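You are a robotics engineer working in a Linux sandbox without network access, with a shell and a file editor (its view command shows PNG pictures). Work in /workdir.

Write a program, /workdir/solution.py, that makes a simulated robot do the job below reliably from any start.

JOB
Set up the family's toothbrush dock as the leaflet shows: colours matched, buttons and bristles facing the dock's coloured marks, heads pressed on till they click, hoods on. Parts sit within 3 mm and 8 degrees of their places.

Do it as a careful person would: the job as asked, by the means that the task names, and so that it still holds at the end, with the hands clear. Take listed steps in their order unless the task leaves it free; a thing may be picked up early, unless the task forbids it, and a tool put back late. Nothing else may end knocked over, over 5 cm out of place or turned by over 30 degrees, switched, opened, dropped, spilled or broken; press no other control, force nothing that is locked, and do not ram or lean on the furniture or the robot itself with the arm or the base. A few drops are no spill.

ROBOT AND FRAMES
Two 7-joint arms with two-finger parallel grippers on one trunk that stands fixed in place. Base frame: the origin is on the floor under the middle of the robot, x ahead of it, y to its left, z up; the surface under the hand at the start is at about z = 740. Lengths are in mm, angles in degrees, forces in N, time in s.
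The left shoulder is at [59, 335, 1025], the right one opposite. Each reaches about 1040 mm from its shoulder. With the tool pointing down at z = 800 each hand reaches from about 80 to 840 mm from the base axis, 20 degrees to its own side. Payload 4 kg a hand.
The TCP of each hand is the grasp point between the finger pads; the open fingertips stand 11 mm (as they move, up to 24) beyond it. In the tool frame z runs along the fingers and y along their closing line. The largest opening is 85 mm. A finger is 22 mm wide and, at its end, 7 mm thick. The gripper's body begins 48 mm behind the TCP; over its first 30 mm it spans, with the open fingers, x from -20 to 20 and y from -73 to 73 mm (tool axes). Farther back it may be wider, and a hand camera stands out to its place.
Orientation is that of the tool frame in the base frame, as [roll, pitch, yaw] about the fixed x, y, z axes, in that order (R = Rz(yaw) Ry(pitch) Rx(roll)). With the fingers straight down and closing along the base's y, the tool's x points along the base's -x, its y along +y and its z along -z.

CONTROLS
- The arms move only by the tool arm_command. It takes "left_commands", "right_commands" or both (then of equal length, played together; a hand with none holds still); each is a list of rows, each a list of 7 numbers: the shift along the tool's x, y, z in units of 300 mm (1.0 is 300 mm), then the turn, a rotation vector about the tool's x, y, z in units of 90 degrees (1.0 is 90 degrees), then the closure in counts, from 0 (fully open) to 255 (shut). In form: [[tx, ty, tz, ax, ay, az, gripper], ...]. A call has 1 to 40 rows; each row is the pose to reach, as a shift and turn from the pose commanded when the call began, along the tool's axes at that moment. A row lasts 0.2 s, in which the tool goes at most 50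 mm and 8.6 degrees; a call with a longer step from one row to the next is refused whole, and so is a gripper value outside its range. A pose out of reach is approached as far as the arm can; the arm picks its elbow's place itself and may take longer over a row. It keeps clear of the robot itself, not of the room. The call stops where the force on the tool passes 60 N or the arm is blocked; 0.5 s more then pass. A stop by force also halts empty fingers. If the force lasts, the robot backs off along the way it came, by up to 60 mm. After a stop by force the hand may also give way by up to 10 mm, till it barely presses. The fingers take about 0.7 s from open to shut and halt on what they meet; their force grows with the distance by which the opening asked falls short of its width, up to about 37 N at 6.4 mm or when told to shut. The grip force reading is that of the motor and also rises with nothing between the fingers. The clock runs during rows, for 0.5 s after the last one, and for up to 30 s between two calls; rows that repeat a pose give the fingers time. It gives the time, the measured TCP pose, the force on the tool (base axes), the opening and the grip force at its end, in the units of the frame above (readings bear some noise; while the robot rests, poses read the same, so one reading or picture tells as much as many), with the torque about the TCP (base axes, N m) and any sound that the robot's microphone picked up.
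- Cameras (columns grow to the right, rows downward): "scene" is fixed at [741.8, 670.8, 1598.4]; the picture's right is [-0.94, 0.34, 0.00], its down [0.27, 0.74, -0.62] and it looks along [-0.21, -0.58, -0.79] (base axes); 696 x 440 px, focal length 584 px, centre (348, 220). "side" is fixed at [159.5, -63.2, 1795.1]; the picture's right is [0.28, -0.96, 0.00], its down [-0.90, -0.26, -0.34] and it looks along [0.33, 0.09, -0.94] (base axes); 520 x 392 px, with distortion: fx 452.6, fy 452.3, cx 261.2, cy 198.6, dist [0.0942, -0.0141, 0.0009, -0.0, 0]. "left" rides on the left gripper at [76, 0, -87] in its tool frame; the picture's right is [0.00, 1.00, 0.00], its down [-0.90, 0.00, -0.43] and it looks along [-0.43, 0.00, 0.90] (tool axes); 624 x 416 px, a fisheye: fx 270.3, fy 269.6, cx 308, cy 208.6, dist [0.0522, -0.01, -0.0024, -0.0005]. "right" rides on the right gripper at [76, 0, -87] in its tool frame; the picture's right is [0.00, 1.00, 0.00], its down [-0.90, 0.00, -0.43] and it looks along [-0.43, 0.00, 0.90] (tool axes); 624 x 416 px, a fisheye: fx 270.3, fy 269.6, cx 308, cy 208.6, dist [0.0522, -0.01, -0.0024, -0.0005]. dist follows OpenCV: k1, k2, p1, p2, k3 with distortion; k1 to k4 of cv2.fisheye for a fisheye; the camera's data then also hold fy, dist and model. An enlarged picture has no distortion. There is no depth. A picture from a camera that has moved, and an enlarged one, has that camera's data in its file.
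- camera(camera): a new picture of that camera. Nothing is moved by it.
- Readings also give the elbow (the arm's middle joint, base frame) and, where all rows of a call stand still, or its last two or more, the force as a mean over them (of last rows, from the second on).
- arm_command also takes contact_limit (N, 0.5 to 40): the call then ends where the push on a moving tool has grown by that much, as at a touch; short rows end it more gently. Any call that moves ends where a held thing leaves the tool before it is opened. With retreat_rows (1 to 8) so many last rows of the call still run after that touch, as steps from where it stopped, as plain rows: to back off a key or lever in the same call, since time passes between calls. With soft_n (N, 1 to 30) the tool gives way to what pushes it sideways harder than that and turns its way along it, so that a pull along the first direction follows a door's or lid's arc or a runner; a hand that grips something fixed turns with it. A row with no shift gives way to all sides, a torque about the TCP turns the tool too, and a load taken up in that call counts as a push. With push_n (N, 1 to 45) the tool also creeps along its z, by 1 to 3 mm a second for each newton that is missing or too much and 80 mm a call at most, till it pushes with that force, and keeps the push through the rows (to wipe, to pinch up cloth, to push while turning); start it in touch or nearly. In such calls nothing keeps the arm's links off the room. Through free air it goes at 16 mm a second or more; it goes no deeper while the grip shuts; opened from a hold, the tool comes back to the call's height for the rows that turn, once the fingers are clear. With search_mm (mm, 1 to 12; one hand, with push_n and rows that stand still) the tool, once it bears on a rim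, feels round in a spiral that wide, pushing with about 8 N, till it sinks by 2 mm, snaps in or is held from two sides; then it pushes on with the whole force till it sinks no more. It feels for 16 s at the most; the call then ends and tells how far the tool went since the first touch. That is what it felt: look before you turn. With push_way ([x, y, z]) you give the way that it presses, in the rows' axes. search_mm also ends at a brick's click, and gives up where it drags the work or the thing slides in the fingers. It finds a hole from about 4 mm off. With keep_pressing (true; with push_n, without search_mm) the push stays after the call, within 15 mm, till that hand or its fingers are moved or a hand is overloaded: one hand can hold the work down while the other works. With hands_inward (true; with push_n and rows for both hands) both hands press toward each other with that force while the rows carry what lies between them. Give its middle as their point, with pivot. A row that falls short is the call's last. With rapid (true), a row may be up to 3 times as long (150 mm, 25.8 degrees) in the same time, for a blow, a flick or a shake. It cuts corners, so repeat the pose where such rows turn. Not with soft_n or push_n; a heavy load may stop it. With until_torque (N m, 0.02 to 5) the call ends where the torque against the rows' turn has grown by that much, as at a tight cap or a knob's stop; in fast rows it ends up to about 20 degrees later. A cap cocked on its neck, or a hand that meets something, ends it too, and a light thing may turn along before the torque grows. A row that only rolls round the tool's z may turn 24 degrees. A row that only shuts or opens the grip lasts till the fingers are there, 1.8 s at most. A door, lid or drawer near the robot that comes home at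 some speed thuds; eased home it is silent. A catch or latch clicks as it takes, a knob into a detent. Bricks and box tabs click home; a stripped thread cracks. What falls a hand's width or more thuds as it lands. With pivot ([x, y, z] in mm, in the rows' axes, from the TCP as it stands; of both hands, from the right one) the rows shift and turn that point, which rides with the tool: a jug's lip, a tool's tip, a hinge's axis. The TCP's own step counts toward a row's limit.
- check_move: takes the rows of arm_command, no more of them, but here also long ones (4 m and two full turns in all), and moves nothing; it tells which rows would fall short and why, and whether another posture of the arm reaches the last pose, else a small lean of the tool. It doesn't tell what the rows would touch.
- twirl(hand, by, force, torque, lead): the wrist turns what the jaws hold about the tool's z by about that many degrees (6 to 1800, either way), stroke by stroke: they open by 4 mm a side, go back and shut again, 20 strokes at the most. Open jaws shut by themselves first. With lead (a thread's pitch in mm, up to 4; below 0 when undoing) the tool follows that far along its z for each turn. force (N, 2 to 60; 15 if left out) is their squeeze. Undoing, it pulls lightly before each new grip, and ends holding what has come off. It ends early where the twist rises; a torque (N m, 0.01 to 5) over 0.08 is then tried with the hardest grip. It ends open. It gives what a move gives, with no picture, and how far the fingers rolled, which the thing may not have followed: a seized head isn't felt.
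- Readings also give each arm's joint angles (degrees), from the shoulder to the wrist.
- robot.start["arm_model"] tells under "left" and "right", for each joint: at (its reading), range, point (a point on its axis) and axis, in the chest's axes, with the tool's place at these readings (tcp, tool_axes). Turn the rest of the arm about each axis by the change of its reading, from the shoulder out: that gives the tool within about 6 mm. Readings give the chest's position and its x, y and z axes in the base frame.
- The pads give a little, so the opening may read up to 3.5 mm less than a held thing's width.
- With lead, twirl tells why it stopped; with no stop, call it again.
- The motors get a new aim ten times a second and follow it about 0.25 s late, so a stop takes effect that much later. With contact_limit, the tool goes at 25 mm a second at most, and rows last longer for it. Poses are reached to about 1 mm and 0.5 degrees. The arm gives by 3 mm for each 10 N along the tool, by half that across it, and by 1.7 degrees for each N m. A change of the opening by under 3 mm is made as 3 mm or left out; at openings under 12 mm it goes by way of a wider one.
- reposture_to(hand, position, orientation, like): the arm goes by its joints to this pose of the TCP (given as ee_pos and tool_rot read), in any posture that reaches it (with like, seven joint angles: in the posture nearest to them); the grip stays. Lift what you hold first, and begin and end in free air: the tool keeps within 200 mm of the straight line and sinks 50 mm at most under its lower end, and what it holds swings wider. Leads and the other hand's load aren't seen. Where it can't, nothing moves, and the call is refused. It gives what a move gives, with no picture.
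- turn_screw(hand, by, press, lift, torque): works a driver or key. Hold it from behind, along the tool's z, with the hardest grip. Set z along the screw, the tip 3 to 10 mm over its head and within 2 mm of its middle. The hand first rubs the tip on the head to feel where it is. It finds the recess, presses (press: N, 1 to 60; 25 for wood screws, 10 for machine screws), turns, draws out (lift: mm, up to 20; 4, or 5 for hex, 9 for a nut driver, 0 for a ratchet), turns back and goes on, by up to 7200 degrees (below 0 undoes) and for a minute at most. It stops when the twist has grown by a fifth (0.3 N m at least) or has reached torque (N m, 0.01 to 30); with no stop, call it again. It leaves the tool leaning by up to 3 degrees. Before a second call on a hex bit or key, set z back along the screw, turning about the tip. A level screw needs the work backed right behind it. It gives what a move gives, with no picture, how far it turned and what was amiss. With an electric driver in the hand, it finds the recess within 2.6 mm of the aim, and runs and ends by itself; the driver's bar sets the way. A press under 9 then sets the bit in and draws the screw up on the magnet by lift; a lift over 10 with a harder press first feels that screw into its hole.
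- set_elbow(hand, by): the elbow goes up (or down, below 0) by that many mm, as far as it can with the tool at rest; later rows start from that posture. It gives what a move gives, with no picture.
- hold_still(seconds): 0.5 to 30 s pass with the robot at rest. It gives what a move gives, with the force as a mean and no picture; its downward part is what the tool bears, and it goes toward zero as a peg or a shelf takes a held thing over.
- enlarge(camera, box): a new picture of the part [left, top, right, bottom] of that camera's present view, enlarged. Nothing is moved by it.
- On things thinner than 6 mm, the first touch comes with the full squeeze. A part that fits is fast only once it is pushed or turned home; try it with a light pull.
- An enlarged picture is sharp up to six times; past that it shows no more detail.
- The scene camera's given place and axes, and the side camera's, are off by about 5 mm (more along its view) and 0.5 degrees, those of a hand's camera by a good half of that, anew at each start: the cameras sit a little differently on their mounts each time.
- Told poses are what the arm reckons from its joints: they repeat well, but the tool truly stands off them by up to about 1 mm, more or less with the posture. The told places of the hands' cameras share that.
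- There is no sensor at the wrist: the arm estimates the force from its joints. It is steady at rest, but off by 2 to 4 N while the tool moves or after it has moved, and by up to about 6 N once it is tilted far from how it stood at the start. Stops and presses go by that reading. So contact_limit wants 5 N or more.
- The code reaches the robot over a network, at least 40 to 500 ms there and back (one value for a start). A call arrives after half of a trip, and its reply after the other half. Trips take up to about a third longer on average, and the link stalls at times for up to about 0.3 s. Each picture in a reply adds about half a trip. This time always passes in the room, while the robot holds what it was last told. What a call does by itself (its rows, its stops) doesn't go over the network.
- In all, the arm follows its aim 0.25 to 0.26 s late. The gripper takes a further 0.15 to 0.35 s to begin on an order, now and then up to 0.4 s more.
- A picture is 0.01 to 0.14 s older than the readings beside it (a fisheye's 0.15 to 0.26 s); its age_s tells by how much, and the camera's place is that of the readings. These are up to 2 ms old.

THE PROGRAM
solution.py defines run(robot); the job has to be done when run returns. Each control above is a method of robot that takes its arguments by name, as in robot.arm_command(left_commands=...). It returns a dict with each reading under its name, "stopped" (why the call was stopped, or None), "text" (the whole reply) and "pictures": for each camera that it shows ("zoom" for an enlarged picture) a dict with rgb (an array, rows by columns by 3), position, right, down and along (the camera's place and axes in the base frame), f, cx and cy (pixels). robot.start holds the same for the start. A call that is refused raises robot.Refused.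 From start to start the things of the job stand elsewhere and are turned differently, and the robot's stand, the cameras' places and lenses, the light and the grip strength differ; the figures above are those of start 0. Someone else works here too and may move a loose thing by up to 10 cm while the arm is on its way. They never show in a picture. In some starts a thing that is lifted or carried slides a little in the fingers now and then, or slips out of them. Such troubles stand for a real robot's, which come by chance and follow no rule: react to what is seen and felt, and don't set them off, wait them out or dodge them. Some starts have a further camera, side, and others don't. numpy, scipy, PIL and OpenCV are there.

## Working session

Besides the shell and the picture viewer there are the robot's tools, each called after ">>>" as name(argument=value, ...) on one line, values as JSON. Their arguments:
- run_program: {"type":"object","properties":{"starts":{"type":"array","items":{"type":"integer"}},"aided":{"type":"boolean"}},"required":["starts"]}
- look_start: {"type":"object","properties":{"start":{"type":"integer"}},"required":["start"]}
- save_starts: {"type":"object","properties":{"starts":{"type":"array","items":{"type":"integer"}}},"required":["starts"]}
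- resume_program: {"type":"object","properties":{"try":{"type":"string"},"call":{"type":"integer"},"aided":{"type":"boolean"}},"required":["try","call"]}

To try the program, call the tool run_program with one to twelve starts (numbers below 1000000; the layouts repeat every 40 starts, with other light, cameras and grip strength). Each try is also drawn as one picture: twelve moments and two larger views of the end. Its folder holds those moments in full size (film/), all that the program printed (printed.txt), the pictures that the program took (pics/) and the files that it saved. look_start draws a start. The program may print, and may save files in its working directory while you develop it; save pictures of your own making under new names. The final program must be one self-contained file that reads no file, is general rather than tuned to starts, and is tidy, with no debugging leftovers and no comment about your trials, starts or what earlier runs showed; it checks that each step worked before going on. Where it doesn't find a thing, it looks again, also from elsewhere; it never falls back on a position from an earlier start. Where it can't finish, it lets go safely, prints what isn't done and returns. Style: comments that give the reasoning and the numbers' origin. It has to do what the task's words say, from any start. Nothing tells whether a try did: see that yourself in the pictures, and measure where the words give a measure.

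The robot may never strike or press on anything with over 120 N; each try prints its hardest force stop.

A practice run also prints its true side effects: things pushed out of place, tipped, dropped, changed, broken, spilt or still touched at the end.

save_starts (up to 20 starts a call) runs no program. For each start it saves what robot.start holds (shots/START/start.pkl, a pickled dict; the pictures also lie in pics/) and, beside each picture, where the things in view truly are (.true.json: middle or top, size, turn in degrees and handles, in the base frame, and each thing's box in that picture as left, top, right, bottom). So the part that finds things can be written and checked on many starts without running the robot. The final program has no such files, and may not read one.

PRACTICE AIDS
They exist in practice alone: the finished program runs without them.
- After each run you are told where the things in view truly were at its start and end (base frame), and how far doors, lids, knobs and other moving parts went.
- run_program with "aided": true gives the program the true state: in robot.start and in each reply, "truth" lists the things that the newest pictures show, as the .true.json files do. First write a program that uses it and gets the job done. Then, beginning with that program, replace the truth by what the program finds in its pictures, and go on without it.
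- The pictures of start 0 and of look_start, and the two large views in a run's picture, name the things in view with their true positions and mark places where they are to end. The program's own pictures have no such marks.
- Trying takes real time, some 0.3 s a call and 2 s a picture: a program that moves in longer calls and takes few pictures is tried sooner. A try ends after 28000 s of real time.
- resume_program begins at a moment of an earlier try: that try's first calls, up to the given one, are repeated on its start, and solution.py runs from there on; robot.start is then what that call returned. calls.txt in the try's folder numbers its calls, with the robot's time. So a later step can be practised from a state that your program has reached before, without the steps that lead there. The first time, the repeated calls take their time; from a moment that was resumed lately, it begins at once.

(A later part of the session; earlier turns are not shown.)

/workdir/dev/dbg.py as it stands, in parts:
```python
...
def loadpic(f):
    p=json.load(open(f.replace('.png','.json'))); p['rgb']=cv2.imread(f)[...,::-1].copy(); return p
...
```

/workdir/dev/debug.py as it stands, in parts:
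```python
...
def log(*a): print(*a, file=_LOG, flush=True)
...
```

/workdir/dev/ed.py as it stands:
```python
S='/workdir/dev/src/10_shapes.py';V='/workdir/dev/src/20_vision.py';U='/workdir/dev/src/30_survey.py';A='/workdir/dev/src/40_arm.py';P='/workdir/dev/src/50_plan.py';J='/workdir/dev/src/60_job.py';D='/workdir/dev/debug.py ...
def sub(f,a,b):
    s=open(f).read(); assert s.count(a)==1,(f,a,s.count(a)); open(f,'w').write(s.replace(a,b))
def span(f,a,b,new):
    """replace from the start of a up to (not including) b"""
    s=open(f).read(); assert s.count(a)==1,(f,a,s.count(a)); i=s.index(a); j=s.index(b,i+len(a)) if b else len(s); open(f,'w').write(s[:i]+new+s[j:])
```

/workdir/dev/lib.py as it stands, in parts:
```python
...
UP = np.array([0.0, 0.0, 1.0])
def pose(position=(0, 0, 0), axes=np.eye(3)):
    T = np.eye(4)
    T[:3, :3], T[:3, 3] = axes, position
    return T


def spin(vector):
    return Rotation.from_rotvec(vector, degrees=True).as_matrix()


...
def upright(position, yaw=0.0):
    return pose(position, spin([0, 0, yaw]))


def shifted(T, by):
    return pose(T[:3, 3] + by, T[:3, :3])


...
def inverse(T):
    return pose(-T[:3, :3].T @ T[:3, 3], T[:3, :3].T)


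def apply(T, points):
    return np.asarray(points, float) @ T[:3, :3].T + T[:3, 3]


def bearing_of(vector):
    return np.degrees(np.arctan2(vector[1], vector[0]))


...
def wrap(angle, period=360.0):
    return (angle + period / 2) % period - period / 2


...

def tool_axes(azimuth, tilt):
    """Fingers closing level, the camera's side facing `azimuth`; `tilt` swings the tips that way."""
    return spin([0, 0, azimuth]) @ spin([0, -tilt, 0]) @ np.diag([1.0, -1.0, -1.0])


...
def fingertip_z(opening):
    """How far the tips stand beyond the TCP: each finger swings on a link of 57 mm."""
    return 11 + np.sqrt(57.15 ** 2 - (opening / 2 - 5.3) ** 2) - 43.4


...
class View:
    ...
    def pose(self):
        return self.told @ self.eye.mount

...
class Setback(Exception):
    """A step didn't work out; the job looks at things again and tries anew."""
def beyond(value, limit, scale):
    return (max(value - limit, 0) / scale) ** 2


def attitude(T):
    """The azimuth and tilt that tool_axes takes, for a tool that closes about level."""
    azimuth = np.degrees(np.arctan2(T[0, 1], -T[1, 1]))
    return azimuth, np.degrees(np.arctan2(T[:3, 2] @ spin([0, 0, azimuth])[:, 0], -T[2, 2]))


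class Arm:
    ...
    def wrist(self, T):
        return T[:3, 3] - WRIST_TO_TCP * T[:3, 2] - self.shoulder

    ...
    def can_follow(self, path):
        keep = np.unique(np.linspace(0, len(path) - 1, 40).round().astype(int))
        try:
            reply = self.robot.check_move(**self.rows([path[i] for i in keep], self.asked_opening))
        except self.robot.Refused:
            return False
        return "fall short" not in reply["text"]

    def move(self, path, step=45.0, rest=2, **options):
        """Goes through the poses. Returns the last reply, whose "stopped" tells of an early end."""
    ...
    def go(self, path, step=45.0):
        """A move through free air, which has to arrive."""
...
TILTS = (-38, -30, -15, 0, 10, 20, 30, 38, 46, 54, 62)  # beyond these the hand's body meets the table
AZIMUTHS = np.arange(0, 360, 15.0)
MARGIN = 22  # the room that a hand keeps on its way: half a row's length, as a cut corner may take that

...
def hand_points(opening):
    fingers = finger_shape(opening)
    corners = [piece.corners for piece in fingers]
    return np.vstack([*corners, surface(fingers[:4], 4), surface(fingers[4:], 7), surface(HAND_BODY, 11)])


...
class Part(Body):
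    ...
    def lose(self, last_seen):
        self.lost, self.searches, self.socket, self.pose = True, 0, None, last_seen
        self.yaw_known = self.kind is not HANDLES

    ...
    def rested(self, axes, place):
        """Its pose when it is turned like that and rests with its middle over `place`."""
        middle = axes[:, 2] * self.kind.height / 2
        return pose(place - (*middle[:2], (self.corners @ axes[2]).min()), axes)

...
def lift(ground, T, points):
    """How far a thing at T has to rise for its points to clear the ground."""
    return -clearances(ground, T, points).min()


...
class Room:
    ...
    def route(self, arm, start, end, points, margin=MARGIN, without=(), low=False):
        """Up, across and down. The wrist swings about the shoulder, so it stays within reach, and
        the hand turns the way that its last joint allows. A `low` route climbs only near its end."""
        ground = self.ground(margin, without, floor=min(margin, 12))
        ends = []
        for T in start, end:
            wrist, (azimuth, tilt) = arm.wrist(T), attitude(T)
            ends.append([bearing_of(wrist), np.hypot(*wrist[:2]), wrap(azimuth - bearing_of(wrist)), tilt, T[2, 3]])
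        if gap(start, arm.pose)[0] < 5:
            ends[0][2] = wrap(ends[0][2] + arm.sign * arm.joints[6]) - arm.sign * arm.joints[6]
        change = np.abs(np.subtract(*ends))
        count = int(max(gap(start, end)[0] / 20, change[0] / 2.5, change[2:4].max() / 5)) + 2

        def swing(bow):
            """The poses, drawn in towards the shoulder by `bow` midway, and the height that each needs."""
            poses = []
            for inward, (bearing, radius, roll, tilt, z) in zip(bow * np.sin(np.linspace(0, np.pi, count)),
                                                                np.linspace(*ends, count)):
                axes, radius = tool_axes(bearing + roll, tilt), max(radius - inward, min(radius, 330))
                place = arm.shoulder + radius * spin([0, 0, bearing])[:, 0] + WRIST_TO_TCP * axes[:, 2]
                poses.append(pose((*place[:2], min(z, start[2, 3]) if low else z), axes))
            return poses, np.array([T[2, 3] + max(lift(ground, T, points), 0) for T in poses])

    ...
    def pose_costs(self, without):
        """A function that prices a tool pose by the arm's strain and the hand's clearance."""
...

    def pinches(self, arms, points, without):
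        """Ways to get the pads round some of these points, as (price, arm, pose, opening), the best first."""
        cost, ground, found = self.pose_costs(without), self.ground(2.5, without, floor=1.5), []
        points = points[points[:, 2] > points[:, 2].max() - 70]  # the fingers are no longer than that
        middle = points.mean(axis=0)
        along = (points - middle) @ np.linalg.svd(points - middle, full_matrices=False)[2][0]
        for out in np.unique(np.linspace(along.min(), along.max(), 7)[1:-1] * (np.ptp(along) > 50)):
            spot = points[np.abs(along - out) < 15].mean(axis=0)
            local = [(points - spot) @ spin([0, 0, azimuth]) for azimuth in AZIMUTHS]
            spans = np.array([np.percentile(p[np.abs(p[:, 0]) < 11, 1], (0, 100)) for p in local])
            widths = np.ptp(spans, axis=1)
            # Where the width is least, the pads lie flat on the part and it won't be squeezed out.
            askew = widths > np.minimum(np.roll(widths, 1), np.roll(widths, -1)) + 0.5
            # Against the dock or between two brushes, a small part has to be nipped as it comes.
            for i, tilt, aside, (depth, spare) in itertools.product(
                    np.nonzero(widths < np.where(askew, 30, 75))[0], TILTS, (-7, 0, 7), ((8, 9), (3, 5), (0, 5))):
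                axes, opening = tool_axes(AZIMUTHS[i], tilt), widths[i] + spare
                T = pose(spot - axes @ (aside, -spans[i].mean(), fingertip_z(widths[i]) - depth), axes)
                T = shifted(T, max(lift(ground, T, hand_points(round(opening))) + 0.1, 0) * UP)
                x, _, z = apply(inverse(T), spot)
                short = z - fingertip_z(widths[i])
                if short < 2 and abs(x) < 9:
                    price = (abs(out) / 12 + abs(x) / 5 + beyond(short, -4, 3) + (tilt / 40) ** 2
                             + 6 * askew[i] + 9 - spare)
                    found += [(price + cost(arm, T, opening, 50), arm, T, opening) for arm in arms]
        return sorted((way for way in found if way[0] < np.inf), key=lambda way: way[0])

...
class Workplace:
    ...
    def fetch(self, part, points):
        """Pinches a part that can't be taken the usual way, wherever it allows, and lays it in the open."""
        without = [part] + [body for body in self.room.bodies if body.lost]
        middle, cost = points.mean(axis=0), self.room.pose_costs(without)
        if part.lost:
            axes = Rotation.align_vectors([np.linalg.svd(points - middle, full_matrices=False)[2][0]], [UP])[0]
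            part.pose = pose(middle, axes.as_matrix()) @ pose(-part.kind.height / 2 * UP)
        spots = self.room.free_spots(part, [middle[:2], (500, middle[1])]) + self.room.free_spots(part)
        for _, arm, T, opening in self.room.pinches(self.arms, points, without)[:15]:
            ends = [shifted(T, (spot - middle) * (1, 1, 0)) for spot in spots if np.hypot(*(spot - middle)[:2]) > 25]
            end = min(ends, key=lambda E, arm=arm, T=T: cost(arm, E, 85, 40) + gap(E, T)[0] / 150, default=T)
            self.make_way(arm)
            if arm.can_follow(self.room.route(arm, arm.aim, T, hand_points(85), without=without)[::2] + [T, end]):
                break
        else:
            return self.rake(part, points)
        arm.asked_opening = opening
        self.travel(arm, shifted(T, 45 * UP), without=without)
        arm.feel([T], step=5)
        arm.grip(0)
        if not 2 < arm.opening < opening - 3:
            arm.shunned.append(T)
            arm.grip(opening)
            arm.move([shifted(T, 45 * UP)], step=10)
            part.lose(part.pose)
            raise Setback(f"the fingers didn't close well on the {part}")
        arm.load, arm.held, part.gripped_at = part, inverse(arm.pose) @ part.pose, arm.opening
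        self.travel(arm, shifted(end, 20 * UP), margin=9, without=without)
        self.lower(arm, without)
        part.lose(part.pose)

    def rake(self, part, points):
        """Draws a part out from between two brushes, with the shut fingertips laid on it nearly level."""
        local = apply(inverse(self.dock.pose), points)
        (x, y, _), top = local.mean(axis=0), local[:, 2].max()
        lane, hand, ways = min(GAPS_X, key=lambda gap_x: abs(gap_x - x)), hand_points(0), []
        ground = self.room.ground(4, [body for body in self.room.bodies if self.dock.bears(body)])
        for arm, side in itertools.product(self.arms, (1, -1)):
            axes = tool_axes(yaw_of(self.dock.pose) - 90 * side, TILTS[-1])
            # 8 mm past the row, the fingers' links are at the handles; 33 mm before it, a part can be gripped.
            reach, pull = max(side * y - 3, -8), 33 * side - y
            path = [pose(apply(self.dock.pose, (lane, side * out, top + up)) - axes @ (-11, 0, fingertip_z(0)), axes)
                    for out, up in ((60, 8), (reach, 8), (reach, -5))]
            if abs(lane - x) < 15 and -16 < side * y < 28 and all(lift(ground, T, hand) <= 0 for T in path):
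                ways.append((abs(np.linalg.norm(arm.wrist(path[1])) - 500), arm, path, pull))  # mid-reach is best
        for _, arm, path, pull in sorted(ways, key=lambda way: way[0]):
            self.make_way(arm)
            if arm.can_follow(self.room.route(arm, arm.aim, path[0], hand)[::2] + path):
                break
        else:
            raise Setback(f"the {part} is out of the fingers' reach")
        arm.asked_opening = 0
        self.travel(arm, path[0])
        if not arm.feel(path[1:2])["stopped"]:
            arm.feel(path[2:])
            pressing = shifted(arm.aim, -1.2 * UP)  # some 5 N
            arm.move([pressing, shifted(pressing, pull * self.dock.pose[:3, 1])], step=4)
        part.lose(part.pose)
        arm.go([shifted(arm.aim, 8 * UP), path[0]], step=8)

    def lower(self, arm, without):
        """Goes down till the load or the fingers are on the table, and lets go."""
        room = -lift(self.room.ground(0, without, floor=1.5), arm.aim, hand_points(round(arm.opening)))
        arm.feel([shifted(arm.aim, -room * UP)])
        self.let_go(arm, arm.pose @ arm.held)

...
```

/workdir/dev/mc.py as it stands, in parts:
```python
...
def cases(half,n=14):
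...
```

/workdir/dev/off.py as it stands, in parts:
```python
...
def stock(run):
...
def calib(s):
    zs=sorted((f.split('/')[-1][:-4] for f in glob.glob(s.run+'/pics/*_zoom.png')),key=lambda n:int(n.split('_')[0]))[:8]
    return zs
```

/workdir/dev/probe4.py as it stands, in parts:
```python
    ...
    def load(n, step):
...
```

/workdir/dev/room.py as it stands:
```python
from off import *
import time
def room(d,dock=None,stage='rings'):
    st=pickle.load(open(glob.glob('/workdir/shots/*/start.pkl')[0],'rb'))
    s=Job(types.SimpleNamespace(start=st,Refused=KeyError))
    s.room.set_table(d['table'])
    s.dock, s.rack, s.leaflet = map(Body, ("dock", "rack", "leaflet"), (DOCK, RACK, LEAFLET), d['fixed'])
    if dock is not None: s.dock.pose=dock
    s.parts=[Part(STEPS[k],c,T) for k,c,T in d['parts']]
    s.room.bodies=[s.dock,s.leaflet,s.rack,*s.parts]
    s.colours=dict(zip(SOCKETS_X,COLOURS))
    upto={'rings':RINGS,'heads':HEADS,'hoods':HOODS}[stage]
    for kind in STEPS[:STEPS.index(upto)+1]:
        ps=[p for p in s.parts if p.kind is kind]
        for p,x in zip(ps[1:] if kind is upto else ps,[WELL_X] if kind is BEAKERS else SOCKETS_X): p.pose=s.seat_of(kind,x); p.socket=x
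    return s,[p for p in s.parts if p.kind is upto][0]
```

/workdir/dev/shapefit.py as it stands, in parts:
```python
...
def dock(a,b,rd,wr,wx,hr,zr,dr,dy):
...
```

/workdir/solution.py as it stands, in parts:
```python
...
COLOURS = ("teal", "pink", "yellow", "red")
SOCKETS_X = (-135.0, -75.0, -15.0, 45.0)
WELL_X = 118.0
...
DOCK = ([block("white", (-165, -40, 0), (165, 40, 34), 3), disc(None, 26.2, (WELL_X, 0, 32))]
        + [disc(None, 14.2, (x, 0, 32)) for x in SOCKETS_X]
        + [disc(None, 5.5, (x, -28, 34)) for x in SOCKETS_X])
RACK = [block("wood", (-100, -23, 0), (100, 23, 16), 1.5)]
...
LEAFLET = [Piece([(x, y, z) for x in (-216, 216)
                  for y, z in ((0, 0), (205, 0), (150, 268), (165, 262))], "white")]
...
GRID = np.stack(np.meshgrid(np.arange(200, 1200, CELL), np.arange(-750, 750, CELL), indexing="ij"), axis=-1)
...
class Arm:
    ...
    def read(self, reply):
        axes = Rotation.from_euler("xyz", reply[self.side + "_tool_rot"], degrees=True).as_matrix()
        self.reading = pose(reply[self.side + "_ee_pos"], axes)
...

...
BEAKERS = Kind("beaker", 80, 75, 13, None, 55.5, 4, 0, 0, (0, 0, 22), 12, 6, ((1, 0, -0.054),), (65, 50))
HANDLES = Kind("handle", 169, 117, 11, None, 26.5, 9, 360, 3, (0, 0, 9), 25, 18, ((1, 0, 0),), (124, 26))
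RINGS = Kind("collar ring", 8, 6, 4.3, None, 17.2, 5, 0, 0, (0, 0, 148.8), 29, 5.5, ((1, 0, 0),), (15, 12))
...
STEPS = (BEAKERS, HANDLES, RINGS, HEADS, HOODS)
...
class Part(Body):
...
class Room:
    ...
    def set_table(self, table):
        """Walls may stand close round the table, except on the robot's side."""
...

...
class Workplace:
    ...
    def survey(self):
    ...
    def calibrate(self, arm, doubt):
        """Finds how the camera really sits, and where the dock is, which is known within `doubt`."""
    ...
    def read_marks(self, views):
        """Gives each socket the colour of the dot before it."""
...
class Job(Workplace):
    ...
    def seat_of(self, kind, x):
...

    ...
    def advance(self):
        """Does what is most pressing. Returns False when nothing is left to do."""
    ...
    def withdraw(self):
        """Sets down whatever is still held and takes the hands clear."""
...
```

```bash
cd /workdir/dev && cat > mc2.py <<'EOF'
from mc import *
def pinches(self, arms, points, without, tilts, leans, margin=2.5):
    cost, ground, found = self.pose_costs(without), self.ground(margin, without, floor=1.5), []
    points = points[points[:, 2] > points[:, 2].max() - 70]
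    middle = points.mean(axis=0)
    along = (points - middle) @ np.linalg.svd(points - middle, full_matrices=False)[2][0]
    for out in np.unique(np.linspace(along.min(), along.max(), 7)[1:-1] * (np.ptp(along) > 50)):
        spot = points[np.abs(along - out) < 15].mean(axis=0)
        local = [(points - spot) @ spin([0, 0, azimuth]) for azimuth in AZIMUTHS]
        spans = np.array([np.percentile(p[np.abs(p[:, 0]) < 11, 1], (0, 100)) for p in local])
        widths = np.ptp(spans, axis=1)
        askew = widths > np.minimum(np.roll(widths, 1), np.roll(widths, -1)) + 0.5
        for i, tilt, lean in itertools.product(np.nonzero(widths < np.where(askew, 30, 75))[0], tilts, leans):
            axes = tool_axes(AZIMUTHS[i], tilt) @ spin([lean,0,0])
            if all(np.linalg.norm(arm.wrist(pose(spot-20*axes[:,2],axes)))>740 for arm in arms): continue
            for aside, (depth, spare) in itertools.product((-7, 0, 7), ((8, 9), (3, 5), (0, 5))):
                opening = widths[i] + spare
                T = pose(spot - axes @ (aside, -spans[i].mean(), fingertip_z(widths[i]) - depth), axes)
                T = shifted(T, max(lift(ground, T, hand_points(round(opening))) + 0.1, 0) * UP)
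                x, y, z = apply(inverse(T), spot)
                short = z - fingertip_z(widths[i])
                if short < 2 and abs(x) < 9:
                    price = (abs(out) / 12 + abs(x) / 5 + beyond(short, -4, 3) + (tilt / 40) ** 2
                             + 6 * askew[i] + 9 - spare)
                    found += [(price + cost(arm, T, opening, 50), arm, T, opening) for arm in arms]
    return sorted((way for way in found if way[0] < np.inf), key=lambda way: way[0])
h=int(sys.argv[1]); old=pickle.load(open(f'mc_a_{h}.pkl','rb'))
for o,(name,stage,di,loc,s,part) in zip(old,cases(h)):
    if o[5]: continue
    pts=apply(part.pose,part.points); r=[]
    fine=np.arange(-38,63,4)
    for tilts,leans in (fine,(0,)),(fine,(-10,10)),(fine,(-20,20)),(fine,(-30,30)):
        t=time.time(); r.append(len(pinches(s.room,s.arms,pts,[part],tilts,leans)))
    print(name[-4:],stage,di,loc[:2].round(),part.middle[:2].round(),r,round(time.time()-t,1),flush=True)
EOF
export OMP_NUM_THREADS=1 OPENBLAS_NUM_THREADS=1; (python3 mc2.py 0 > o0.txt & python3 mc2.py 1 > o1.txt; wait); cat o0.txt o1.txt
```

```text
2504 heads 2 [-15.  60.] [624. 138.] [0, 0, 101, 8] 3.9
2647 rings 0 [-35.  63.] [864. -53.] [0, 0, 0, 0] 0.8
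2647 rings 1 [-150.   50.] [883.  61.] [0, 0, 0, 0] 0.7
2647 rings 0 [-170.   62.] [900.  77.] [0, 0, 0, 0] 0.6
2647 rings 0 [-53.  73.] [879. -38.] [0, 0, 0, 0] 0.8
2647 rings 1 [-125.   62.] [888.  34.] [0, 0, 0, 0] 0.7
2647 rings 1 [-168.   71.] [908.  73.] [0, 1, 2, 4] 0.6
2647 rings 1 [-51.  96.] [901. -47.] [7, 4, 6, 3] 0.6
2647 heads 3 [-54.  91.] [896. -42.] [0, 0, 0, 0] 1.5
2647 heads 2 [-105.   96.] [915.   6.] [0, 0, 0, 0] 1.2
2647 heads 1 [-171.   94.] [931.  69.] [0, 36, 51, 68] 1.1
2647 heads 3 [-58.  76.] [883. -35.] [0, 0, 0, 0] 2.0
2647 hoods 0 [85. 83.] [ 850. -174.] [0, 0, 0, 11] 0.8
2647 hoods 3 [-45.  57.] [861. -41.] [0, 0, 0, 0] 0.8
2647 hoods 0 [76. 79.] [ 849. -164.] [0, 0, 0, 3] 0.8
2647 hoods 3 [-63.  60.] [869. -25.] [0, 0, 0, 0] 0.8
2647 hoods 1 [-7. 87.] [879. -86.] [0, 0, 0, 0] 0.3
2647 hoods 2 [-9. 61.] [855. -77.] [0, 0, 0, 0] 0.5
2723 rings 0 [-49.  50.] [694.  28.] [0, 0, 0, 0] 1.4
2723 hoods 1 [61. 60.] [704. -82.] [0, 0, 0, 0] 0.6
2723 hoods 3 [-157.   53.] [697. 136.] [12, 38, 67, 98] 1.5
2723 hoods 2 [-47.  62.] [706.  26.] [6, 3, 3, 4] 0.8
2548 rings 1 [-102.   52.] [737.  70.] [0, 0, 0, 0] 1.3
2682 rings 0 [61. 51.] [686. -70.] [0, 0, 0, 0] 1.5
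2682 rings 0 [100.  55.] [ 694. -109.] [0, 1, 0, 0] 1.4
2682 hoods 0 [59. 58.] [693. -67.] [3, 8, 16, 27] 1.5
2769 heads 2 [113.  53.] [ 730. -170.] [0, 0, 0, 0] 2.7
2769 hoods 3 [-112.   50.] [727.  55.] [0, 0, 0, 0] 1.2
2769 hoods 3 [63. 53.] [ 730. -120.] [0, 0, 0, 0] 1.2
2858 rings 0 [32. 59.] [763.  10.] [0, 0, 0, 0] 1.1
2858 rings 1 [103.  51.] [755. -61.] [0, 0, 0, 0] 1.1
2858 rings 0 [90. 66.] [770. -48.] [0, 0, 0, 0] 1.1
2858 rings 1 [-90.  56.] [760. 132.] [0, 3, 0, 0] 1.1
2858 heads 1 [91. 84.] [788. -49.] [0, 20, 40, 62] 2.8
2858 hoods 1 [-75.  63.] [767. 117.] [0, 0, 0, 0] 0.5
2858 hoods 2 [-137.   55.] [759. 179.] [0, 0, 0, 0] 0.6
2858 hoods 0 [62. 75.] [779. -20.] [0, 0, 0, 12] 1.1
2858 hoods 2 [114.  76.] [780. -72.] [0, 6, 23, 26] 0.5
2858 hoods 3 [86. 53.] [757. -44.] [0, 0, 0, 0] 1.1
2858 hoods 1 [68. 67.] [771. -26.] [0, 0, 0, 0] 0.5
2954 rings 0 [-82.  56.] [651.  11.] [8, 3, 0, 0] 1.5
```

```bash
cd /workdir && cat build.py && cat dev/debug.py && cat lint.py | head -30 && cat sm && grep -n "tool_axes\|attitude(" dev/src/*.py | wc -l
```

```text
"""build.py [debug files...] [stateNNNN.pkl to resume from]"""
import sys,glob
src=''.join(open(f).read() for f in sorted(glob.glob('/workdir/dev/src/*.py')))
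extra=''.join('\n\n'+(f'_RESUME = {open(f,"rb").read()!r}\n' if f.endswith('.pkl') else open(f).read()) for f in sys.argv[1:])
open('/workdir/solution.py','w').write(src.rstrip('\n')+'\n'+extra)
open('/workdir/dev/lib.py','w').write(src)
# ======== debug hooks (dev builds only) ========
import pickle, time, traceback, os
np.set_printoptions(precision=1, suppress=True, linewidth=220)
_LOG = open('log.txt', 'w'); _N = [0]; _T0 = time.time(); _CALLS = [0]; _LAST = [None]; _SEEN = {}
def log(*a): print(*a, file=_LOG, flush=True)
def _s(T): return '(%.1f %.1f %.1f y%.1f l%.1f)' % (*T[:3, 3], bearing_of(T[:, 2]) if 30 < lean_of(T) < 150 else yaw_of(T), lean_of(T))
def _t(T): return '(%.1f %.1f %.1f az%.0f t%.0f)' % (*T[:3, 3], *attitude(T))
def _draw(view, shape, T, blockers, label):
    l = Outline(shape, T, view, blockers, count=150); k = 400 / max(view.rgb.shape[:2])
    im = np.zeros((400, 400, 3), np.uint8); r = cv2.resize(view.rgb, None, fx=k, fy=k, interpolation=cv2.INTER_AREA); im[:r.shape[0], :r.shape[1]] = r[:400, :400]
    if len(l.points):
        w = max(0.5 * l.scale, 2.5); m, q = l.edges(view, w)
        for p, mm, qq in zip(l.pixels, m, q):
            cv2.circle(im, tuple(np.int32(np.round(((p + .5) * k - .5) * 16))), 12, (0, 255, 0) if qq > 0.4 and abs(mm) < 0.6 * w else (255, 0, 0), -1, cv2.LINE_AA, 4)
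    cv2.putText(im, label, (3, 393), 0, 0.45, (255, 255, 0), 1, cv2.LINE_AA)
    return im
_fit = fit
_sh = lambda s: [(p.corners, p.paint, p.facing) for p in s]
def fit(shape, guess, views, spread, blockers=(), **k):
    r = _fit(shape, guess, views, spread, blockers, **k); _N[0] += 1
    who = [f.name for f in traceback.extract_stack() if not f.name.startswith('<') and f.name not in ('fit_at_rest', 'g', 'likeliest')][-2]
    log(f'    fit{_N[0]} {who} {_s(guess)}>{_s(r.pose)} s={r.support:.2f} e={r.evidence:.0f}')
    for i, v in enumerate(views[-3:]):
        cv2.imwrite(f'f{_N[0]:03d}_{i}.jpg', _draw(v, shape, r.pose, blockers, f'{_N[0]} {who} {r.support:.2f}')[..., ::-1], [1, 80])
    pickle.dump(dict(who=who, shape=_sh(shape), guess=guess, pose=r.pose, support=r.support, spread=spread, k={a: b for a, b in k.items() if a != 'eye'},
                     blockers=[(_sh(s), T) for s, T in blockers if len(s) < 6],
                     views=[dict(n=v.n, told=v.told, mount=v.eye.mount, tint=v.eye.table_tint, blockers=[(_sh(s), T) for s, T in v.blockers]) for v in views]), _PK); _PK.flush()
    return r
_PK = open('fits.pkl', 'wb')
_vi = View.__init__
def _vinit(self, picture, *a, **k):
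    _vi(self, picture, *a, **k); self.n = tuple(picture['position']) + (picture['f'], picture['cx'], picture['cy'])
View.__init__ = _vinit
def _wrap(cls, name, before=None, after=None):
    f = getattr(cls, name)
    def g(self, *a, **k):
        if before:
            t = before(self, *a, **k)
            if t: log(t)
        r = f(self, *a, **k)
        if after:
            t = after(self, r, *a, **k)
            if t: log(t)
        return r
    setattr(cls, name, g)
def _after_move(s, r, path, *a, **k):
    who = [f.name for f in traceback.extract_stack() if f.name not in ('g', 'go', 'feel', 'travel', '_after_move', '_dropping', 'ease')][-1]
    e = (s.pose[:3, 3] - path[-1][:3, 3]) if len(path) else ''
    return f'      #{_CALLS[0]} {s.side[0]} {who} {_t(s.pose)} e{e} w{s.opening} F{s.force} J{s.joints.round().astype(int)}' + (f' STOP {r["stopped"].split(": ")[-1][:40]}' if r['stopped'] else '') + (f' HEARD {r["heard"]}' if r.get('heard') else '')
def _dump(s):
    d = dict(arms=[(a.eye.mount, a.eye.table_tint, a.shift, a.commanded, a.asked_opening) for a in s.arms], table=np.packbits(s.room.table), colours=s.colours,
             fixed=[(b.pose, b.lost) for b in (s.dock, s.rack, s.leaflet)],
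             parts=[(STEPS.index(p.kind), p.colour, p.pose, {k: v for k, v in vars(p).items() if isinstance(v, (bool, float, int, type(None), np.floating)) and k != 'colour'}) for p in s.parts])
    pickle.dump(d, open(f'state{_CALLS[0]:04d}.pkl', 'wb'))
def _restore(s, d):
    for a, v in zip(s.arms, d['arms']): a.eye.mount, a.eye.table_tint, _, _, a.asked_opening = v
    s.room.set_table(np.unpackbits(d['table'])[:GRID[..., 0].size].reshape(GRID.shape[:2]) > 0); s.colours = d['colours']
    s.dock, s.rack, s.leaflet = [Body(n, sh, v[0]) for n, sh, v in zip(('dock', 'rack', 'leaflet'), (DOCK, RACK, LEAFLET), d['fixed'])]
    s.dock.lost, s.rack.lost = d['fixed'][0][1], d['fixed'][1][1]
    s.parts = []
    for k, c, T, more in d['parts']:
        s.parts.append(Part(STEPS[k], c, T)); vars(s.parts[-1]).update(more)
    s.room.bodies = [s.dock, s.leaflet, s.rack, *s.parts]
_wrap(Arm, 'move', after=_after_move)
_wrap(Arm, 'raise_elbow', before=lambda s: abs(s.joints[2]) > 25 and f'      elbow {s.side} J{s.joints.round().astype(int)}')
_wrap(Arm, 'can_follow', after=lambda s, r, *a: None if r else f'   check failed {s.side}: {_LAST[0]["text"].split("fall short")[-1][:12]} {_LAST[0]["text"].split("(",1)[-1][:130]}')
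_wrap(Job, 'advance', before=lambda s: _dump(s) if s.colours and not any(a.load for a in s.arms) else None)
_wrap(Job, 'fill', before=lambda s, k, x: f'FILL {k.name} {x} call {_CALLS[0]} real {time.time()-_T0:.0f}')
_wrap(Job, 'find', before=lambda s, b: f'FIND {b} {_s(b.pose)} call {_CALLS[0]} real {time.time()-_T0:.0f}', after=lambda s, r, b: f'  FOUND {b} lost={b.lost} {_s(b.pose)}')
_wrap(Job, 'suspects', after=lambda s, r, *a: f'  suspects {[(round(float(o),2), p.round().tolist()) for o, p in r]} lost: {[str(b) for b in s.room.bodies if b.lost]}')
_wrap(Job, 'turn_in_place', before=lambda s, p, a: f'  TURN {p} {p.socket} by {a:.1f} call {_CALLS[0]}')
_wrap(Job, 'take', before=lambda s, p: f'  TAKE {p.part} {_s(p.part.pose)} {p.arm.side} face {np.array(p.face)} tilt {p.tilt} open {p.opening} cost {p.cost:.1f} goal {_s(p.goal)}')
_wrap(Job, 'calibrate', after=lambda s, r, a, d: f'  MOUNT {a.side} {len(r)} views {a.eye.mount[:3,3]} {10 * spin_vector(a.eye.mount[:3,:3])} dock {_s(s.dock.pose)}')
_wrap(Job, 'put', before=lambda s, a, x, g: f'  PUT call {_CALLS[0]}')
_wrap(Job, 'check', before=lambda s, p: f'CHECK {p} {p.socket} call {_CALLS[0]}')
_wrap(Job, 'see_on_seat', after=lambda s, r, p: f'   off {None if r is None else round(r, 1)} {_s(inverse(s.seat_of(p.kind, p.socket)) @ p.pose)}')
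_wrap(Job, 'fetch', before=lambda s, p, t: f'  DRAG {p} lost={p.lost} n{len(t)} {t.mean(0)} {np.ptp(t, axis=0)} call {_CALLS[0]}')
_wrap(Job, 'set_down', before=lambda s, a, g: f'  SETDOWN {_s(g)} call {_CALLS[0]}')
for _n in 'measure_socket', 'measure_stack': _wrap(Job, _n, after=lambda s, r, *a: f'   seat {_s(r)}')
_wrap(Job, 'take_stock', after=lambda s, r, *a: 'PARTS ' + '; '.join(f'{p} {p.pose[:2,3].round().astype(int)}' + ' LOST' * p.lost for p in s.parts) + f' dock {_s(s.dock.pose)}')
_adv = Job.advance
def _advance(s):
    try: return _adv(s)
    except (ValueError, IndexError, cv2.error): log('!! ERROR', traceback.format_exc()); raise
Job.advance = _advance
_si = Setback.__init__
def _sinit(self, *a): _si(self, *a); log('!! SETBACK', *a, 'call', _CALLS[0])
Setback.__init__ = _sinit
_HELD = {}
def _truth(tr, r):
    things = tr['things'] if isinstance(tr, dict) else tr
    out = []; skip = None
    for arm in (_JOB[0].arms if _JOB else []):
        if arm.load and arm.side + '_ee_pos' in r:
            T = pose(r[arm.side + '_ee_pos'], Rotation.from_euler('xyz', r[arm.side + '_tool_rot'], degrees=True).as_matrix())
            mid = apply(T @ arm.held, arm.load.corners); mid = (mid.min(0) + mid.max(0)) / 2
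            same = [t for t in things if arm.load.kind.name in t['name'] and 'centre' in t and 'rack' not in t['name'] and np.linalg.norm(t['centre'] - mid) < 25]
            if same:
                skip = t = min(same, key=lambda t: np.linalg.norm(t['centre'] - mid)); loc = apply(inverse(T), t['centre'])
                key = arm.side, id(arm.load), arm.load.gripped_at, arm.load.pose.tobytes(); old = _HELD.setdefault(key, loc)
                if np.linalg.norm(loc - old) > 2.2:
                    _HELD[key] = loc; log(f'!! SLID {arm.load} by {T[:3,:3] @ (loc - old)} tool {loc - old} t{t["tilt"]} call {_CALLS[0]}')
    for t in things:
        if t is skip: continue
        c = np.array(t.get('centre', t.get('top', [0, 0, 0]))); key = (*c, t.get('yaw') or 0, t.get('tilt') or 0); old = _SEEN.setdefault(t['name'], [])
        if not any(np.abs(np.subtract(o[:3], c)).max() < 2.5 and abs(wrap(o[3] - key[3])) < 3 and abs(o[4] - key[4]) < 3 for o in old):
            old.append(key); out.append(f"{t['name'].replace('toothbrush ', '').replace('collar ', '')} {c.astype(int)} y{key[3]:.0f} t{key[4]}")
    if out: log('        truth', '; '.join(out))
class _Proxy:
    def __init__(s, r): s._r = r; s.start = r.start; s.Refused = r.Refused
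    def __getattr__(s, n):
        def call(**k):
            _CALLS[0] += 1
            try: r = getattr(s._r, n)(**k)
            except Exception as e: log('!! REFUSED', n, e); _LAST[0] = dict(text=str(e)); raise
            _LAST[0] = r
            if r.get('truth'): _truth(r['truth'], r)
            return r
        return call
_RESUME = None; _HOOK = None; _JOB = []
def run(robot):
    try:
        proxy = _Proxy(robot)
        if _RESUME:
            proxy.start = dict(robot.start); proxy.start['pictures'] = {s: robot.camera(camera=s)['pictures'][s] for s in ('left', 'right')}
        job = Job(proxy)
        if _RESUME: _restore(job, pickle.loads(_RESUME))
        _JOB.append(job)
        if _HOOK: _HOOK(job)
        else: job.work(); job.withdraw(); job.report()
    except Exception: log(traceback.format_exc()); print(traceback.format_exc()[-300:])
    log('END calls', _CALLS[0], 'real', round(time.time() - _T0))
"""names that are used but never defined, and defined but never used"""
import ast,builtins,sys,re
src=open('/workdir/dev/lib.py').read(); t=ast.parse(src)
defined=set(dir(builtins)); used=set(); attrs=set(); funcs=set()
for n in ast.walk(t):
    if isinstance(n,(ast.FunctionDef,ast.ClassDef)): defined.add(n.name); funcs.add(n.name)
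    elif isinstance(n,ast.Name): (used if isinstance(n.ctx,ast.Load) else defined).add(n.id)
    elif isinstance(n,ast.arg): defined.add(n.arg)
    elif isinstance(n,ast.alias): defined.add((n.asname or n.name).split('.')[0])
    elif isinstance(n,ast.ExceptHandler) and n.name: defined.add(n.name)
    elif isinstance(n,ast.Attribute) and isinstance(n.ctx,ast.Load): attrs.add(n.attr)
print('undefined',used-defined); print('unused',defined-used-attrs-set(dir(builtins))-{'_','run','__init__','__str__'})
print('self attrs unknown',{a for a in re.findall(r'self\.(\w+)\(',src) if a not in funcs})
print('long lines',[i+1 for i,l in enumerate(src.split('\n')) if len(l)>120])
#!/bin/bash
# sm RUN : one-screen summary of a run's troubles
for r in "$@"; do f=$(ls -d /workdir/runs/$r* | head -1)/log.txt; echo "== $r"
grep -E "^(FIND|!!|END|Trace|[A-Za-z.]*Error)|FOUND|SETDOWN|TURN|DRAG|suspects|off None" $f | sed 's/  */ /g; s/ call / #/; s/SETBACK //; s/lost=False //; s/ real [0-9]*//; s/\.0\b//g; s/ lost: .*//' | grep -v "^FIND" | cut -c1-125 | uniq; tail -1 $f; done
19
```

```bash
cd /workdir/dev && cat > e59.py <<'EOF'
from ed import *
sub(H,'''def tool_axes(azimuth, tilt):
    """Fingers closing level, the camera's side facing `azimuth`; `tilt` swings the tips that way."""
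    return spin([0, 0, azimuth]) @ spin([0, -tilt, 0]) @ np.diag([1.0, -1.0, -1.0])
''','''def tool_axes(azimuth, tilt, bank=0.0):
    """The camera's side faces `azimuth`; `tilt` swings the tips that way, and `bank` dips one finger."""
    return spin([0, 0, azimuth]) @ spin([bank, 0, 0]) @ spin([0, -tilt, 0]) @ np.diag([1.0, -1.0, -1.0])
''')
sub(A,'''    """The azimuth and tilt that tool_axes takes, for a tool that closes about level."""
    azimuth = np.degrees(np.arctan2(T[0, 1], -T[1, 1]))
    return azimuth, np.degrees(np.arctan2(T[:3, 2] @ spin([0, 0, azimuth])[:, 0], -T[2, 2]))
''','''    """The azimuth, tilt and bank that tool_axes takes."""
    azimuth = np.degrees(np.arctan2(T[0, 1], -T[1, 1]))
    cosine, _, sine = spin([0, 0, azimuth])[:, 0] @ T[:3, :3]
    return azimuth, np.degrees(np.arctan2(sine, cosine)), np.degrees(np.arcsin(-T[2, 1]))
''')
sub(P,'''            wrist, (azimuth, tilt) = arm.wrist(T), attitude(T)
            ends.append([bearing_of(wrist), np.hypot(*wrist[:2]), wrap(azimuth - bearing_of(wrist)), tilt, T[2, 3]])
''','''            wrist, (azimuth, *slant) = arm.wrist(T), attitude(T)
            ends.append([bearing_of(wrist), np.hypot(*wrist[:2]), wrap(azimuth - bearing_of(wrist)), *slant, T[2, 3]])
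''')
sub(P,'change[2:4].max() / 5','change[2:5].max() / 5')
sub(P,'''            for inward, (bearing, radius, roll, tilt, z) in zip(bow * np.sin(np.linspace(0, np.pi, count)),
                                                                np.linspace(*ends, count)):
                axes, radius = tool_axes(bearing + roll, tilt), max(radius - inward, min(radius, 330))
''','''            for inward, (bearing, radius, roll, *slant, z) in zip(bow * np.sin(np.linspace(0, np.pi, count)),
                                                                  np.linspace(*ends, count)):
                axes, radius = tool_axes(bearing + roll, *slant), max(radius - inward, min(radius, 330))
''')
sub(P,'''AZIMUTHS = np.arange(0, 360, 15.0)
''','''FINE_TILTS = range(TILTS[0], TILTS[-1] + 1, 4)
BANKS = (-10, 0, 10)  # with more, the upper pad would miss a ring that lies flat
AZIMUTHS = np.arange(0, 360, 15.0)
''')
sub(P,'def pinches(self, arms, points, without):','def pinches(self, arms, points, without, tilts, banks):')
span(P,'''            # Against the dock or between two brushes, a small part''','''        return sorted((way for way in found if way[0] < np.inf)''','''            # Against the dock or between two brushes, a small part has to be nipped as it comes.
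            for i, tilt, bank in itertools.product(np.nonzero(widths < np.where(askew, 30, 75))[0], tilts, banks):
                axes, tip = tool_axes(AZIMUTHS[i], tilt, bank), fingertip_z(widths[i])
                for aside, (depth, spare) in itertools.product((-7, 0, 7), ((8, 9), (3, 5), (0, 5))):
                    T, opening = pose(spot - axes @ (aside, -spans[i].mean(), tip - depth), axes), widths[i] + spare
                    T = shifted(T, max(lift(ground, T, hand_points(round(opening))) + 0.1, 0) * UP)
                    x, y, short = apply(inverse(T), spot) + (0, spans[i].mean(), -tip)
                    if short < 2 and abs(x) < 9 and abs(y) < 1:
                        price = (abs(out) / 12 + abs(x) / 5 + beyond(short, -4, 3) + (tilt / 40) ** 2
                                 + abs(bank) / 5 + 6 * askew[i] + 9 - spare)
                        found += [(price + cost(arm, T, opening, 50), arm, T, opening) for arm in arms]
''')
sub(J,'''        """Pinches a part that can't be taken the usual way, wherever it allows, and lays it in the open."""
        without''','''        """Gets a part that can't be taken the usual way out into the open."""
        # Behind the dock, only a few degrees may lie between meeting a brush and the end of the arm's reach.
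        if not (self.pinch(part, points, TILTS, [0]) or self.rake(part, points)
                or self.pinch(part, points, FINE_TILTS, BANKS)):
            raise Setback(f"the {part} is out of the fingers' reach")

    def pinch(self, part, points, tilts, banks):
        """Grips a part wherever it allows and lays it in a free spot. Returns whether there was a way."""
        without''')
sub(J,'self.room.pinches(self.arms, points, without)[:15]','self.room.pinches(self.arms, points, without, tilts, banks)[:15]')
sub(J,'''            return self.rake(part, points)
''','''            return False
''')
sub(J,'''        self.lower(arm, without)
        part.lose(part.pose)
''','''        self.lower(arm, without)
        part.lose(part.pose)
        return True
''')
sub(J,'''        """Draws a part out from between two brushes, with the shut fingertips laid on it nearly level."""
''','''        """Draws a part out from between two brushes, with the shut fingertips laid on it nearly level.
        Returns whether there was a way."""
''')
sub(J,'''        else:
            raise Setback(f"the {part} is out of the fingers' reach")
        arm.asked_opening = 0
''','''        else:
            return False
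        arm.asked_opening = 0
''')
sub(J,'''        arm.go([shifted(arm.aim, 8 * UP), path[0]], step=8)
''','''        arm.go([shifted(arm.aim, 8 * UP), path[0]], step=8)
        return True
''')
sub(D,"'(%.1f %.1f %.1f az%.0f t%.0f)'","'(%.1f %.1f %.1f az%.0f t%.0f b%.0f)'")
EOF
python3 e59.py && cd .. && python3 build.py && python3 lint.py && grep -n "attitude(" dev/src/*.py && cd dev && cat > t59.py <<'EOF'
from room import *
for a in (10,20,0),(-100,-38,10),(170,62,-10): print(np.round(attitude(pose((0,0,0),tool_axes(*a))),3))
s,ring=room(pickle.load(open('room2682.pkl','rb')),upright((631,-14,740),-83))
for h in (-20,0,15,40,90):
    ring.pose=ring.rested(spin([0,0,7+h])@spin([0,90,0]),np.array([675,86,740.])); t=time.time()
    pin=s.room.pinches(s.arms,apply(ring.pose,ring.points),[ring],FINE_TILTS,BANKS)
    print(h,len(pin),[(round(w[0],1),w[1].side,np.round(attitude(w[2])).tolist(),round(w[3])) for w in pin[:4]],round(time.time()-t,1))
EOF
python3 t59.py
```

```text
undefined set()
unused set()
self attrs unknown set()
long lines []
dev/src/40_arm.py:18:def attitude(T):
dev/src/50_plan.py:238:            wrist, (azimuth, *slant) = arm.wrist(T), attitude(T)
dev/src/50_plan.py:388:        found, now = [], attitude(arm.pose)[0]
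dev/src/60_job.py:468:        ground, frame, found = self.room.ground(10, [arm.load]), spin([0, 0, attitude(T)[0]]), []
dev/src/60_job.py:541:            grip = pose(apply(view.tool, (0, 0, fingertip_z(arm.opening) - 8)), tool_axes(attitude(view.tool)[0], 0))
dev/src/60_job.py:640:            tool = shifted(tool, spin([0, 0, attitude(tool)[0]])[:, :2] @ aim)
dev/src/60_job.py:693:        part, lean = arm.load, wrap(attitude(arm.pose)[1] - upright_tilt(arm.held))
[10. 20. -0.]
[-100.  -38.   10.]
[170.  62. -10.]
-20 39 [(np.float64(9.4), 'left', [-15.0, -2.0, -10.0], 27), (np.float64(10.6), 'left', [15.0, -6.0, -0.0], 28), (np.float64(11.0), 'left', [-15.0, -6.0, -10.0], 27), (np.float64(12.0), 'left', [0.0, -6.0, -10.0], 27)] 4.1
0 38 [(np.float64(4.6), 'left', [15.0, -6.0, -0.0], 27), (np.float64(6.0), 'left', [0.0, -6.0, -10.0], 27), (np.float64(6.1), 'left', [15.0, -10.0, -0.0], 27), (np.float64(8.8), 'left', [15.0, -6.0, -0.0], 23)] 3.7
15 39 [(np.float64(4.6), 'left', [15.0, -6.0, -0.0], 27), (np.float64(6.1), 'left', [15.0, -10.0, -0.0], 27), (np.float64(8.1), 'left', [30.0, -6.0, -0.0], 27), (np.float64(8.8), 'left', [15.0, -6.0, -0.0], 23)] 3.4
40 48 [(np.float64(10.6), 'left', [15.0, -6.0, -0.0], 27), (np.float64(11.9), 'left', [0.0, -6.0, -10.0], 26), (np.float64(12.1), 'left', [15.0, -10.0, -0.0], 27), (np.float64(14.8), 'left', [15.0, -6.0, -0.0], 23)] 3.5
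90 45 [(np.float64(4.6), 'left', [15.0, -6.0, -0.0], 19), (np.float64(5.8), 'left', [0.0, -6.0, -10.0], 18), (np.float64(6.1), 'left', [15.0, -10.0, -0.0], 19), (np.float64(8.8), 'left', [15.0, -6.0, -0.0], 15)] 3.5
```

```bash
cd /workdir/dev && python3 - <<'EOF'
import pickle,numpy as np
d=pickle.load(open('room2682.pkl','rb')); d['table']=np.packbits(d['table'])
open('hook59.py','w').write(f'''_ROOM = {pickle.dumps(d)!r}
def _HOOK(job):
    s=job; d=pickle.loads(_ROOM)
    for a in s.arms: a.commanded=a.reading
    s.survey()
    s.room.set_table(np.unpackbits(d['table'])[:GRID[..., 0].size].reshape(GRID.shape[:2]) > 0)
    s.dock, s.rack, s.leaflet = map(Body, ("dock", "rack", "leaflet"), (DOCK, RACK, LEAFLET), d['fixed'])
    s.dock.pose=upright((631,-14,740),-83)
    s.parts=[Part(STEPS[k],c,T) for k,c,T in d['parts']]
    s.room.bodies=[s.dock,s.leaflet,s.rack,*s.parts]
    def seat(order):
        for p in s.parts:
            if p.kind is BEAKERS: x=WELL_X
            elif p.kind is HANDLES or (p.kind is RINGS and p.colour!='yellow'): x=SOCKETS_X[order.index(p.colour)]
            else: continue
            p.pose=s.seat_of(p.kind,x); p.socket=x; p.checked=True; p.yaw_known=True
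    seat(COLOURS)
    s.read_marks([v for a,doubt in zip(s.arms,(3,1)) for v in s.calibrate(a,doubt)])
    seat([s.colours[x] for x in SOCKETS_X]); log(s.colours)
    ring=[p for p in s.parts if p.kind is RINGS and p.colour=='yellow'][0]
    ring.lose(upright((700,80,800)))
    for _ in range(25):
        try: s.advance()
        except Setback as e: print(e)
        if ring.checked: break
    print('ring checked', ring.checked)
    s.withdraw()
''')
EOF
cd .. && python3 - <<'EOF'
open('/workdir/dev/hook59.py','a').write('''
_RESUME = pickle.dumps(None)
def _restore(s, d): pass
''')
EOF
python3 build.py dev/debug.py dev/hook59.py && python3 -c "import ast;ast.parse(open('solution.py').read())"
```

```text
(no output)
```

>>> resume_program(try="058_start2682", call=402)

```text
start 2682: the program ran to its end; ended at 898 s after 42 calls; force stops 0; side effects: none; picture: runs/059_start2682/film.png
truly, at the start (base frame, mm): toothbrush dock middle [631.0, -14.0, 757.0], turned -83.0 degrees; rinsing beaker middle [637.0, -401.0, 780.0], turned -147.0 degrees; teal toothbrush handle middle [690.0, 324.0, 825.0], turned -105.0 degrees; teal collar ring middle [533.0, -85.0, 744.0], turned -49.0 degrees; bristle hood middle [535.0, 126.0, 754.0], turned -39.0 degrees; pink toothbrush handle middle [481.0, 346.0, 825.0], turned -126.0 degrees; pink collar ring middle [779.0, 119.0, 744.0], turned -23.0 degrees; bristle hood middle [490.0, -449.0, 754.0], turned -67.0 degrees; yellow toothbrush handle middle [759.0, 235.0, 825.0], turned -39.0 degrees; yellow collar ring middle [763.0, 69.0, 744.0], turned -87.0 degrees; bristle hood middle [546.0, -468.0, 754.0], turned 154.0 degrees; red toothbrush handle middle [547.0, 273.0, 825.0], turned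 -101.0 degrees; red collar ring middle [508.0, 202.0, 744.0], turned -111.0 degrees; bristle hood middle [498.0, -43.0, 754.0], turned -49.0 degrees; toothbrush head middle [507.0, -237.0, 793.0], turned -80.0 degrees; toothbrush head middle [516.0, -287.0, 793.0], turned -80.0 degrees
truly, at the end (base frame, mm): toothbrush dock middle [631.0, -14.0, 757.0], turned -83.0 degrees; rinsing beaker middle [644.0, -131.0, 802.0], turned 107.0 degrees; teal toothbrush handle middle [616.0, 120.0, 834.0], turned -86.0 degrees; teal collar ring middle [615.0, 121.0, 893.0], turned -132.0 degrees; bristle hood middle [535.0, 126.0, 754.0], turned -39.0 degrees; pink toothbrush handle middle [622.0, 60.0, 834.0], turned -83.0 degrees; pink collar ring middle [623.0, 61.0, 893.0], turned -91.0 degrees; bristle hood middle [490.0, -449.0, 754.0], turned -67.0 degrees; yellow toothbrush handle middle [629.0, 1.0, 834.0], turned -84.0 degrees; yellow collar ring middle [675.0, 86.0, 748.0], turned 82.0 degrees; bristle hood middle [546.0, -468.0, 754.0], turned 154.0 degrees; red toothbrush handle middle [637.0, -58.0, 834.0], turned -83.0 degrees; red collar ring middle [637.0, -58.0, 893.0], turned -75.0 degrees; bristle hood middle [498.0, -43.0, 754.0], turned -49.0 degrees; toothbrush head middle [507.0, -237.0, 793.0], turned -80.0 degrees; toothbrush head middle [516.0, -287.0, 793.0], turned -80.0 degrees
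                                                   ~~~~~~~~~~~^^^^^^^^^
  File "solution.py", line 2376, in g
    r = f(self, *a, **k)
  File "solution.py", line 1498, in calibrate
    raise Setback("the dock isn't where the survey put it")
<run_path>.Setback: the dock isn't where the survey put it
```

```bash
cd /workdir/dev && cat > mk59.py <<'EOF'
from off import *
s=stock('058_start2682')
zs=calib(s); print(zs)
pics={n:loadpic(f'{s.run}/pics/{n}.png') for n in zs}
for n,p in pics.items(): print(n,np.round(p['position']),{k:v for k,v in json.load(open(f'{s.run}/pics/{n}.json')).items() if k in('camera','of','name')})
EOF
python3 mk59.py; sed -n 1,75p /workdir/runs/058_start2682/calls.txt | awk '{printf "%s:%s ",$1,substr($4,1,4)}'; grep -n "def solve_mount" -A32 src/*.py | cut -d- -f3- | head -50
```

```text
['042_zoom', '046_zoom', '050_zoom', '056_zoom', '063_zoom', '067_zoom', '070_zoom', '076_zoom']
042_zoom [ 630.  -15. 1065.] {}
046_zoom [ 579.   35. 1065.] {}
050_zoom [ 578.  -65. 1064.] {}
056_zoom [ 528.  -14. 1064.] {}
063_zoom [ 632.  -14. 1065.] {}
067_zoom [ 580.  -15. 1065.] {}
070_zoom [ 530.   35. 1064.] {}
076_zoom [ 531.   35. 1064.] {}
1:arm_ 2:arm_ 3:chec 4:arm_ 5:arm_ 6:came 7:chec 8:arm_ 9:came 10:chec 11:arm_ 12:came 13:chec 14:arm_ 15:came 16:arm_ 17:chec 18:arm_ 19:came 20:chec 21:arm_ 22:came 23:chec 24:arm_ 25:came 26:chec 27:arm_ 28:came 29:arm_ 30:set_ 31:chec 32:arm_ 33:enla 34:chec 35:arm_ 36:enla 37:chec 38:arm_ 39:enla 40:chec 41:arm_ 42:arm_ 43:enla 44:arm_ 45:arm_ 46:chec 47:arm_ 48:enla 49:chec 50:arm_ 51:enla 52:chec 53:arm_ 54:enla 55:chec 56:arm_ 57:arm_ 58:enla 59:arm_ 60:arm_ 61:chec 62:chec 63:arm_ 64:enla 65:arm_ 66:arm_ 67:enla 68:arm_ 69:arm_ 70:chec 71:arm_ 72:chec 73:arm_ 74:came 75:chec src/20_vision.py:300:def solve_mount(guess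, doubt, views):
    """The dock's pose and a camera's mount from views of the dock with the hand turned several ways.
    The dock is expected within `doubt` of `guess`, or of that turned round. None if too few views show it."""
    choices = []
    for T in turned(guess, (0, 180)):
        fits = [fit(DOCK, search(DOCK, turned(T, (-2, 0, 2)), [view], 16), [view], (9, 9, 9, 2, 2, 3), reach=5)
                for view in views]
        choices.append((T, [(view, result.pose) for view, result in zip(views, fits) if result.support > 0.75]))
    guess, sightings = max(choices, key=lambda choice: len(choice[1]))
    if len(sightings) < (1 if doubt < 2 else 2):
        return None
    corners = grid_of((-160, -50, 50, 160), (-35, 35), [34])
    # The dock stands flat on the table, and a mount is worst along the view. In each posture the
    # tool also stands off its told pose in another way, by up to 1 mm.
    spreads = np.array([(doubt, doubt, 0.3, 0.1, 0.1, doubt / 3), (3, 3, 5, 0.35, 0.35, 0.35)]
                       + [(0.7, 0.7, 0.7, 0.1, 0.1, 0.1)] * len(sightings))

    def misses(change):
        dock, mount, *postures = map(nudge, change.reshape(-1, 6))
        off = [(view.pixels(apply(guess @ dock, corners), view.told @ mount @ posture) - view.pixels(apply(T, corners)))
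               / view.scale(T[:3, 3]) for (view, T), posture in zip(sightings, postures)]
        return np.append(np.ravel(off) / 0.15, change / spreads.ravel())  # a corner is seen to about 0.15 mm

    change = optimize.least_squares(misses, np.zeros(spreads.size)).x
    return guess @ nudge(change[:6]), nudge(change[6:12])


def panel_yaw(colour, T, view, blockers):
    """The yaw of the handle at T from its white panel, or None if the view doesn't show it."""
    turns = np.arange(0, 360, 3.0)
    outward = np.array([spin([0, 0, a]) @ FRONT for a in turns])

    def painted(heights):
```

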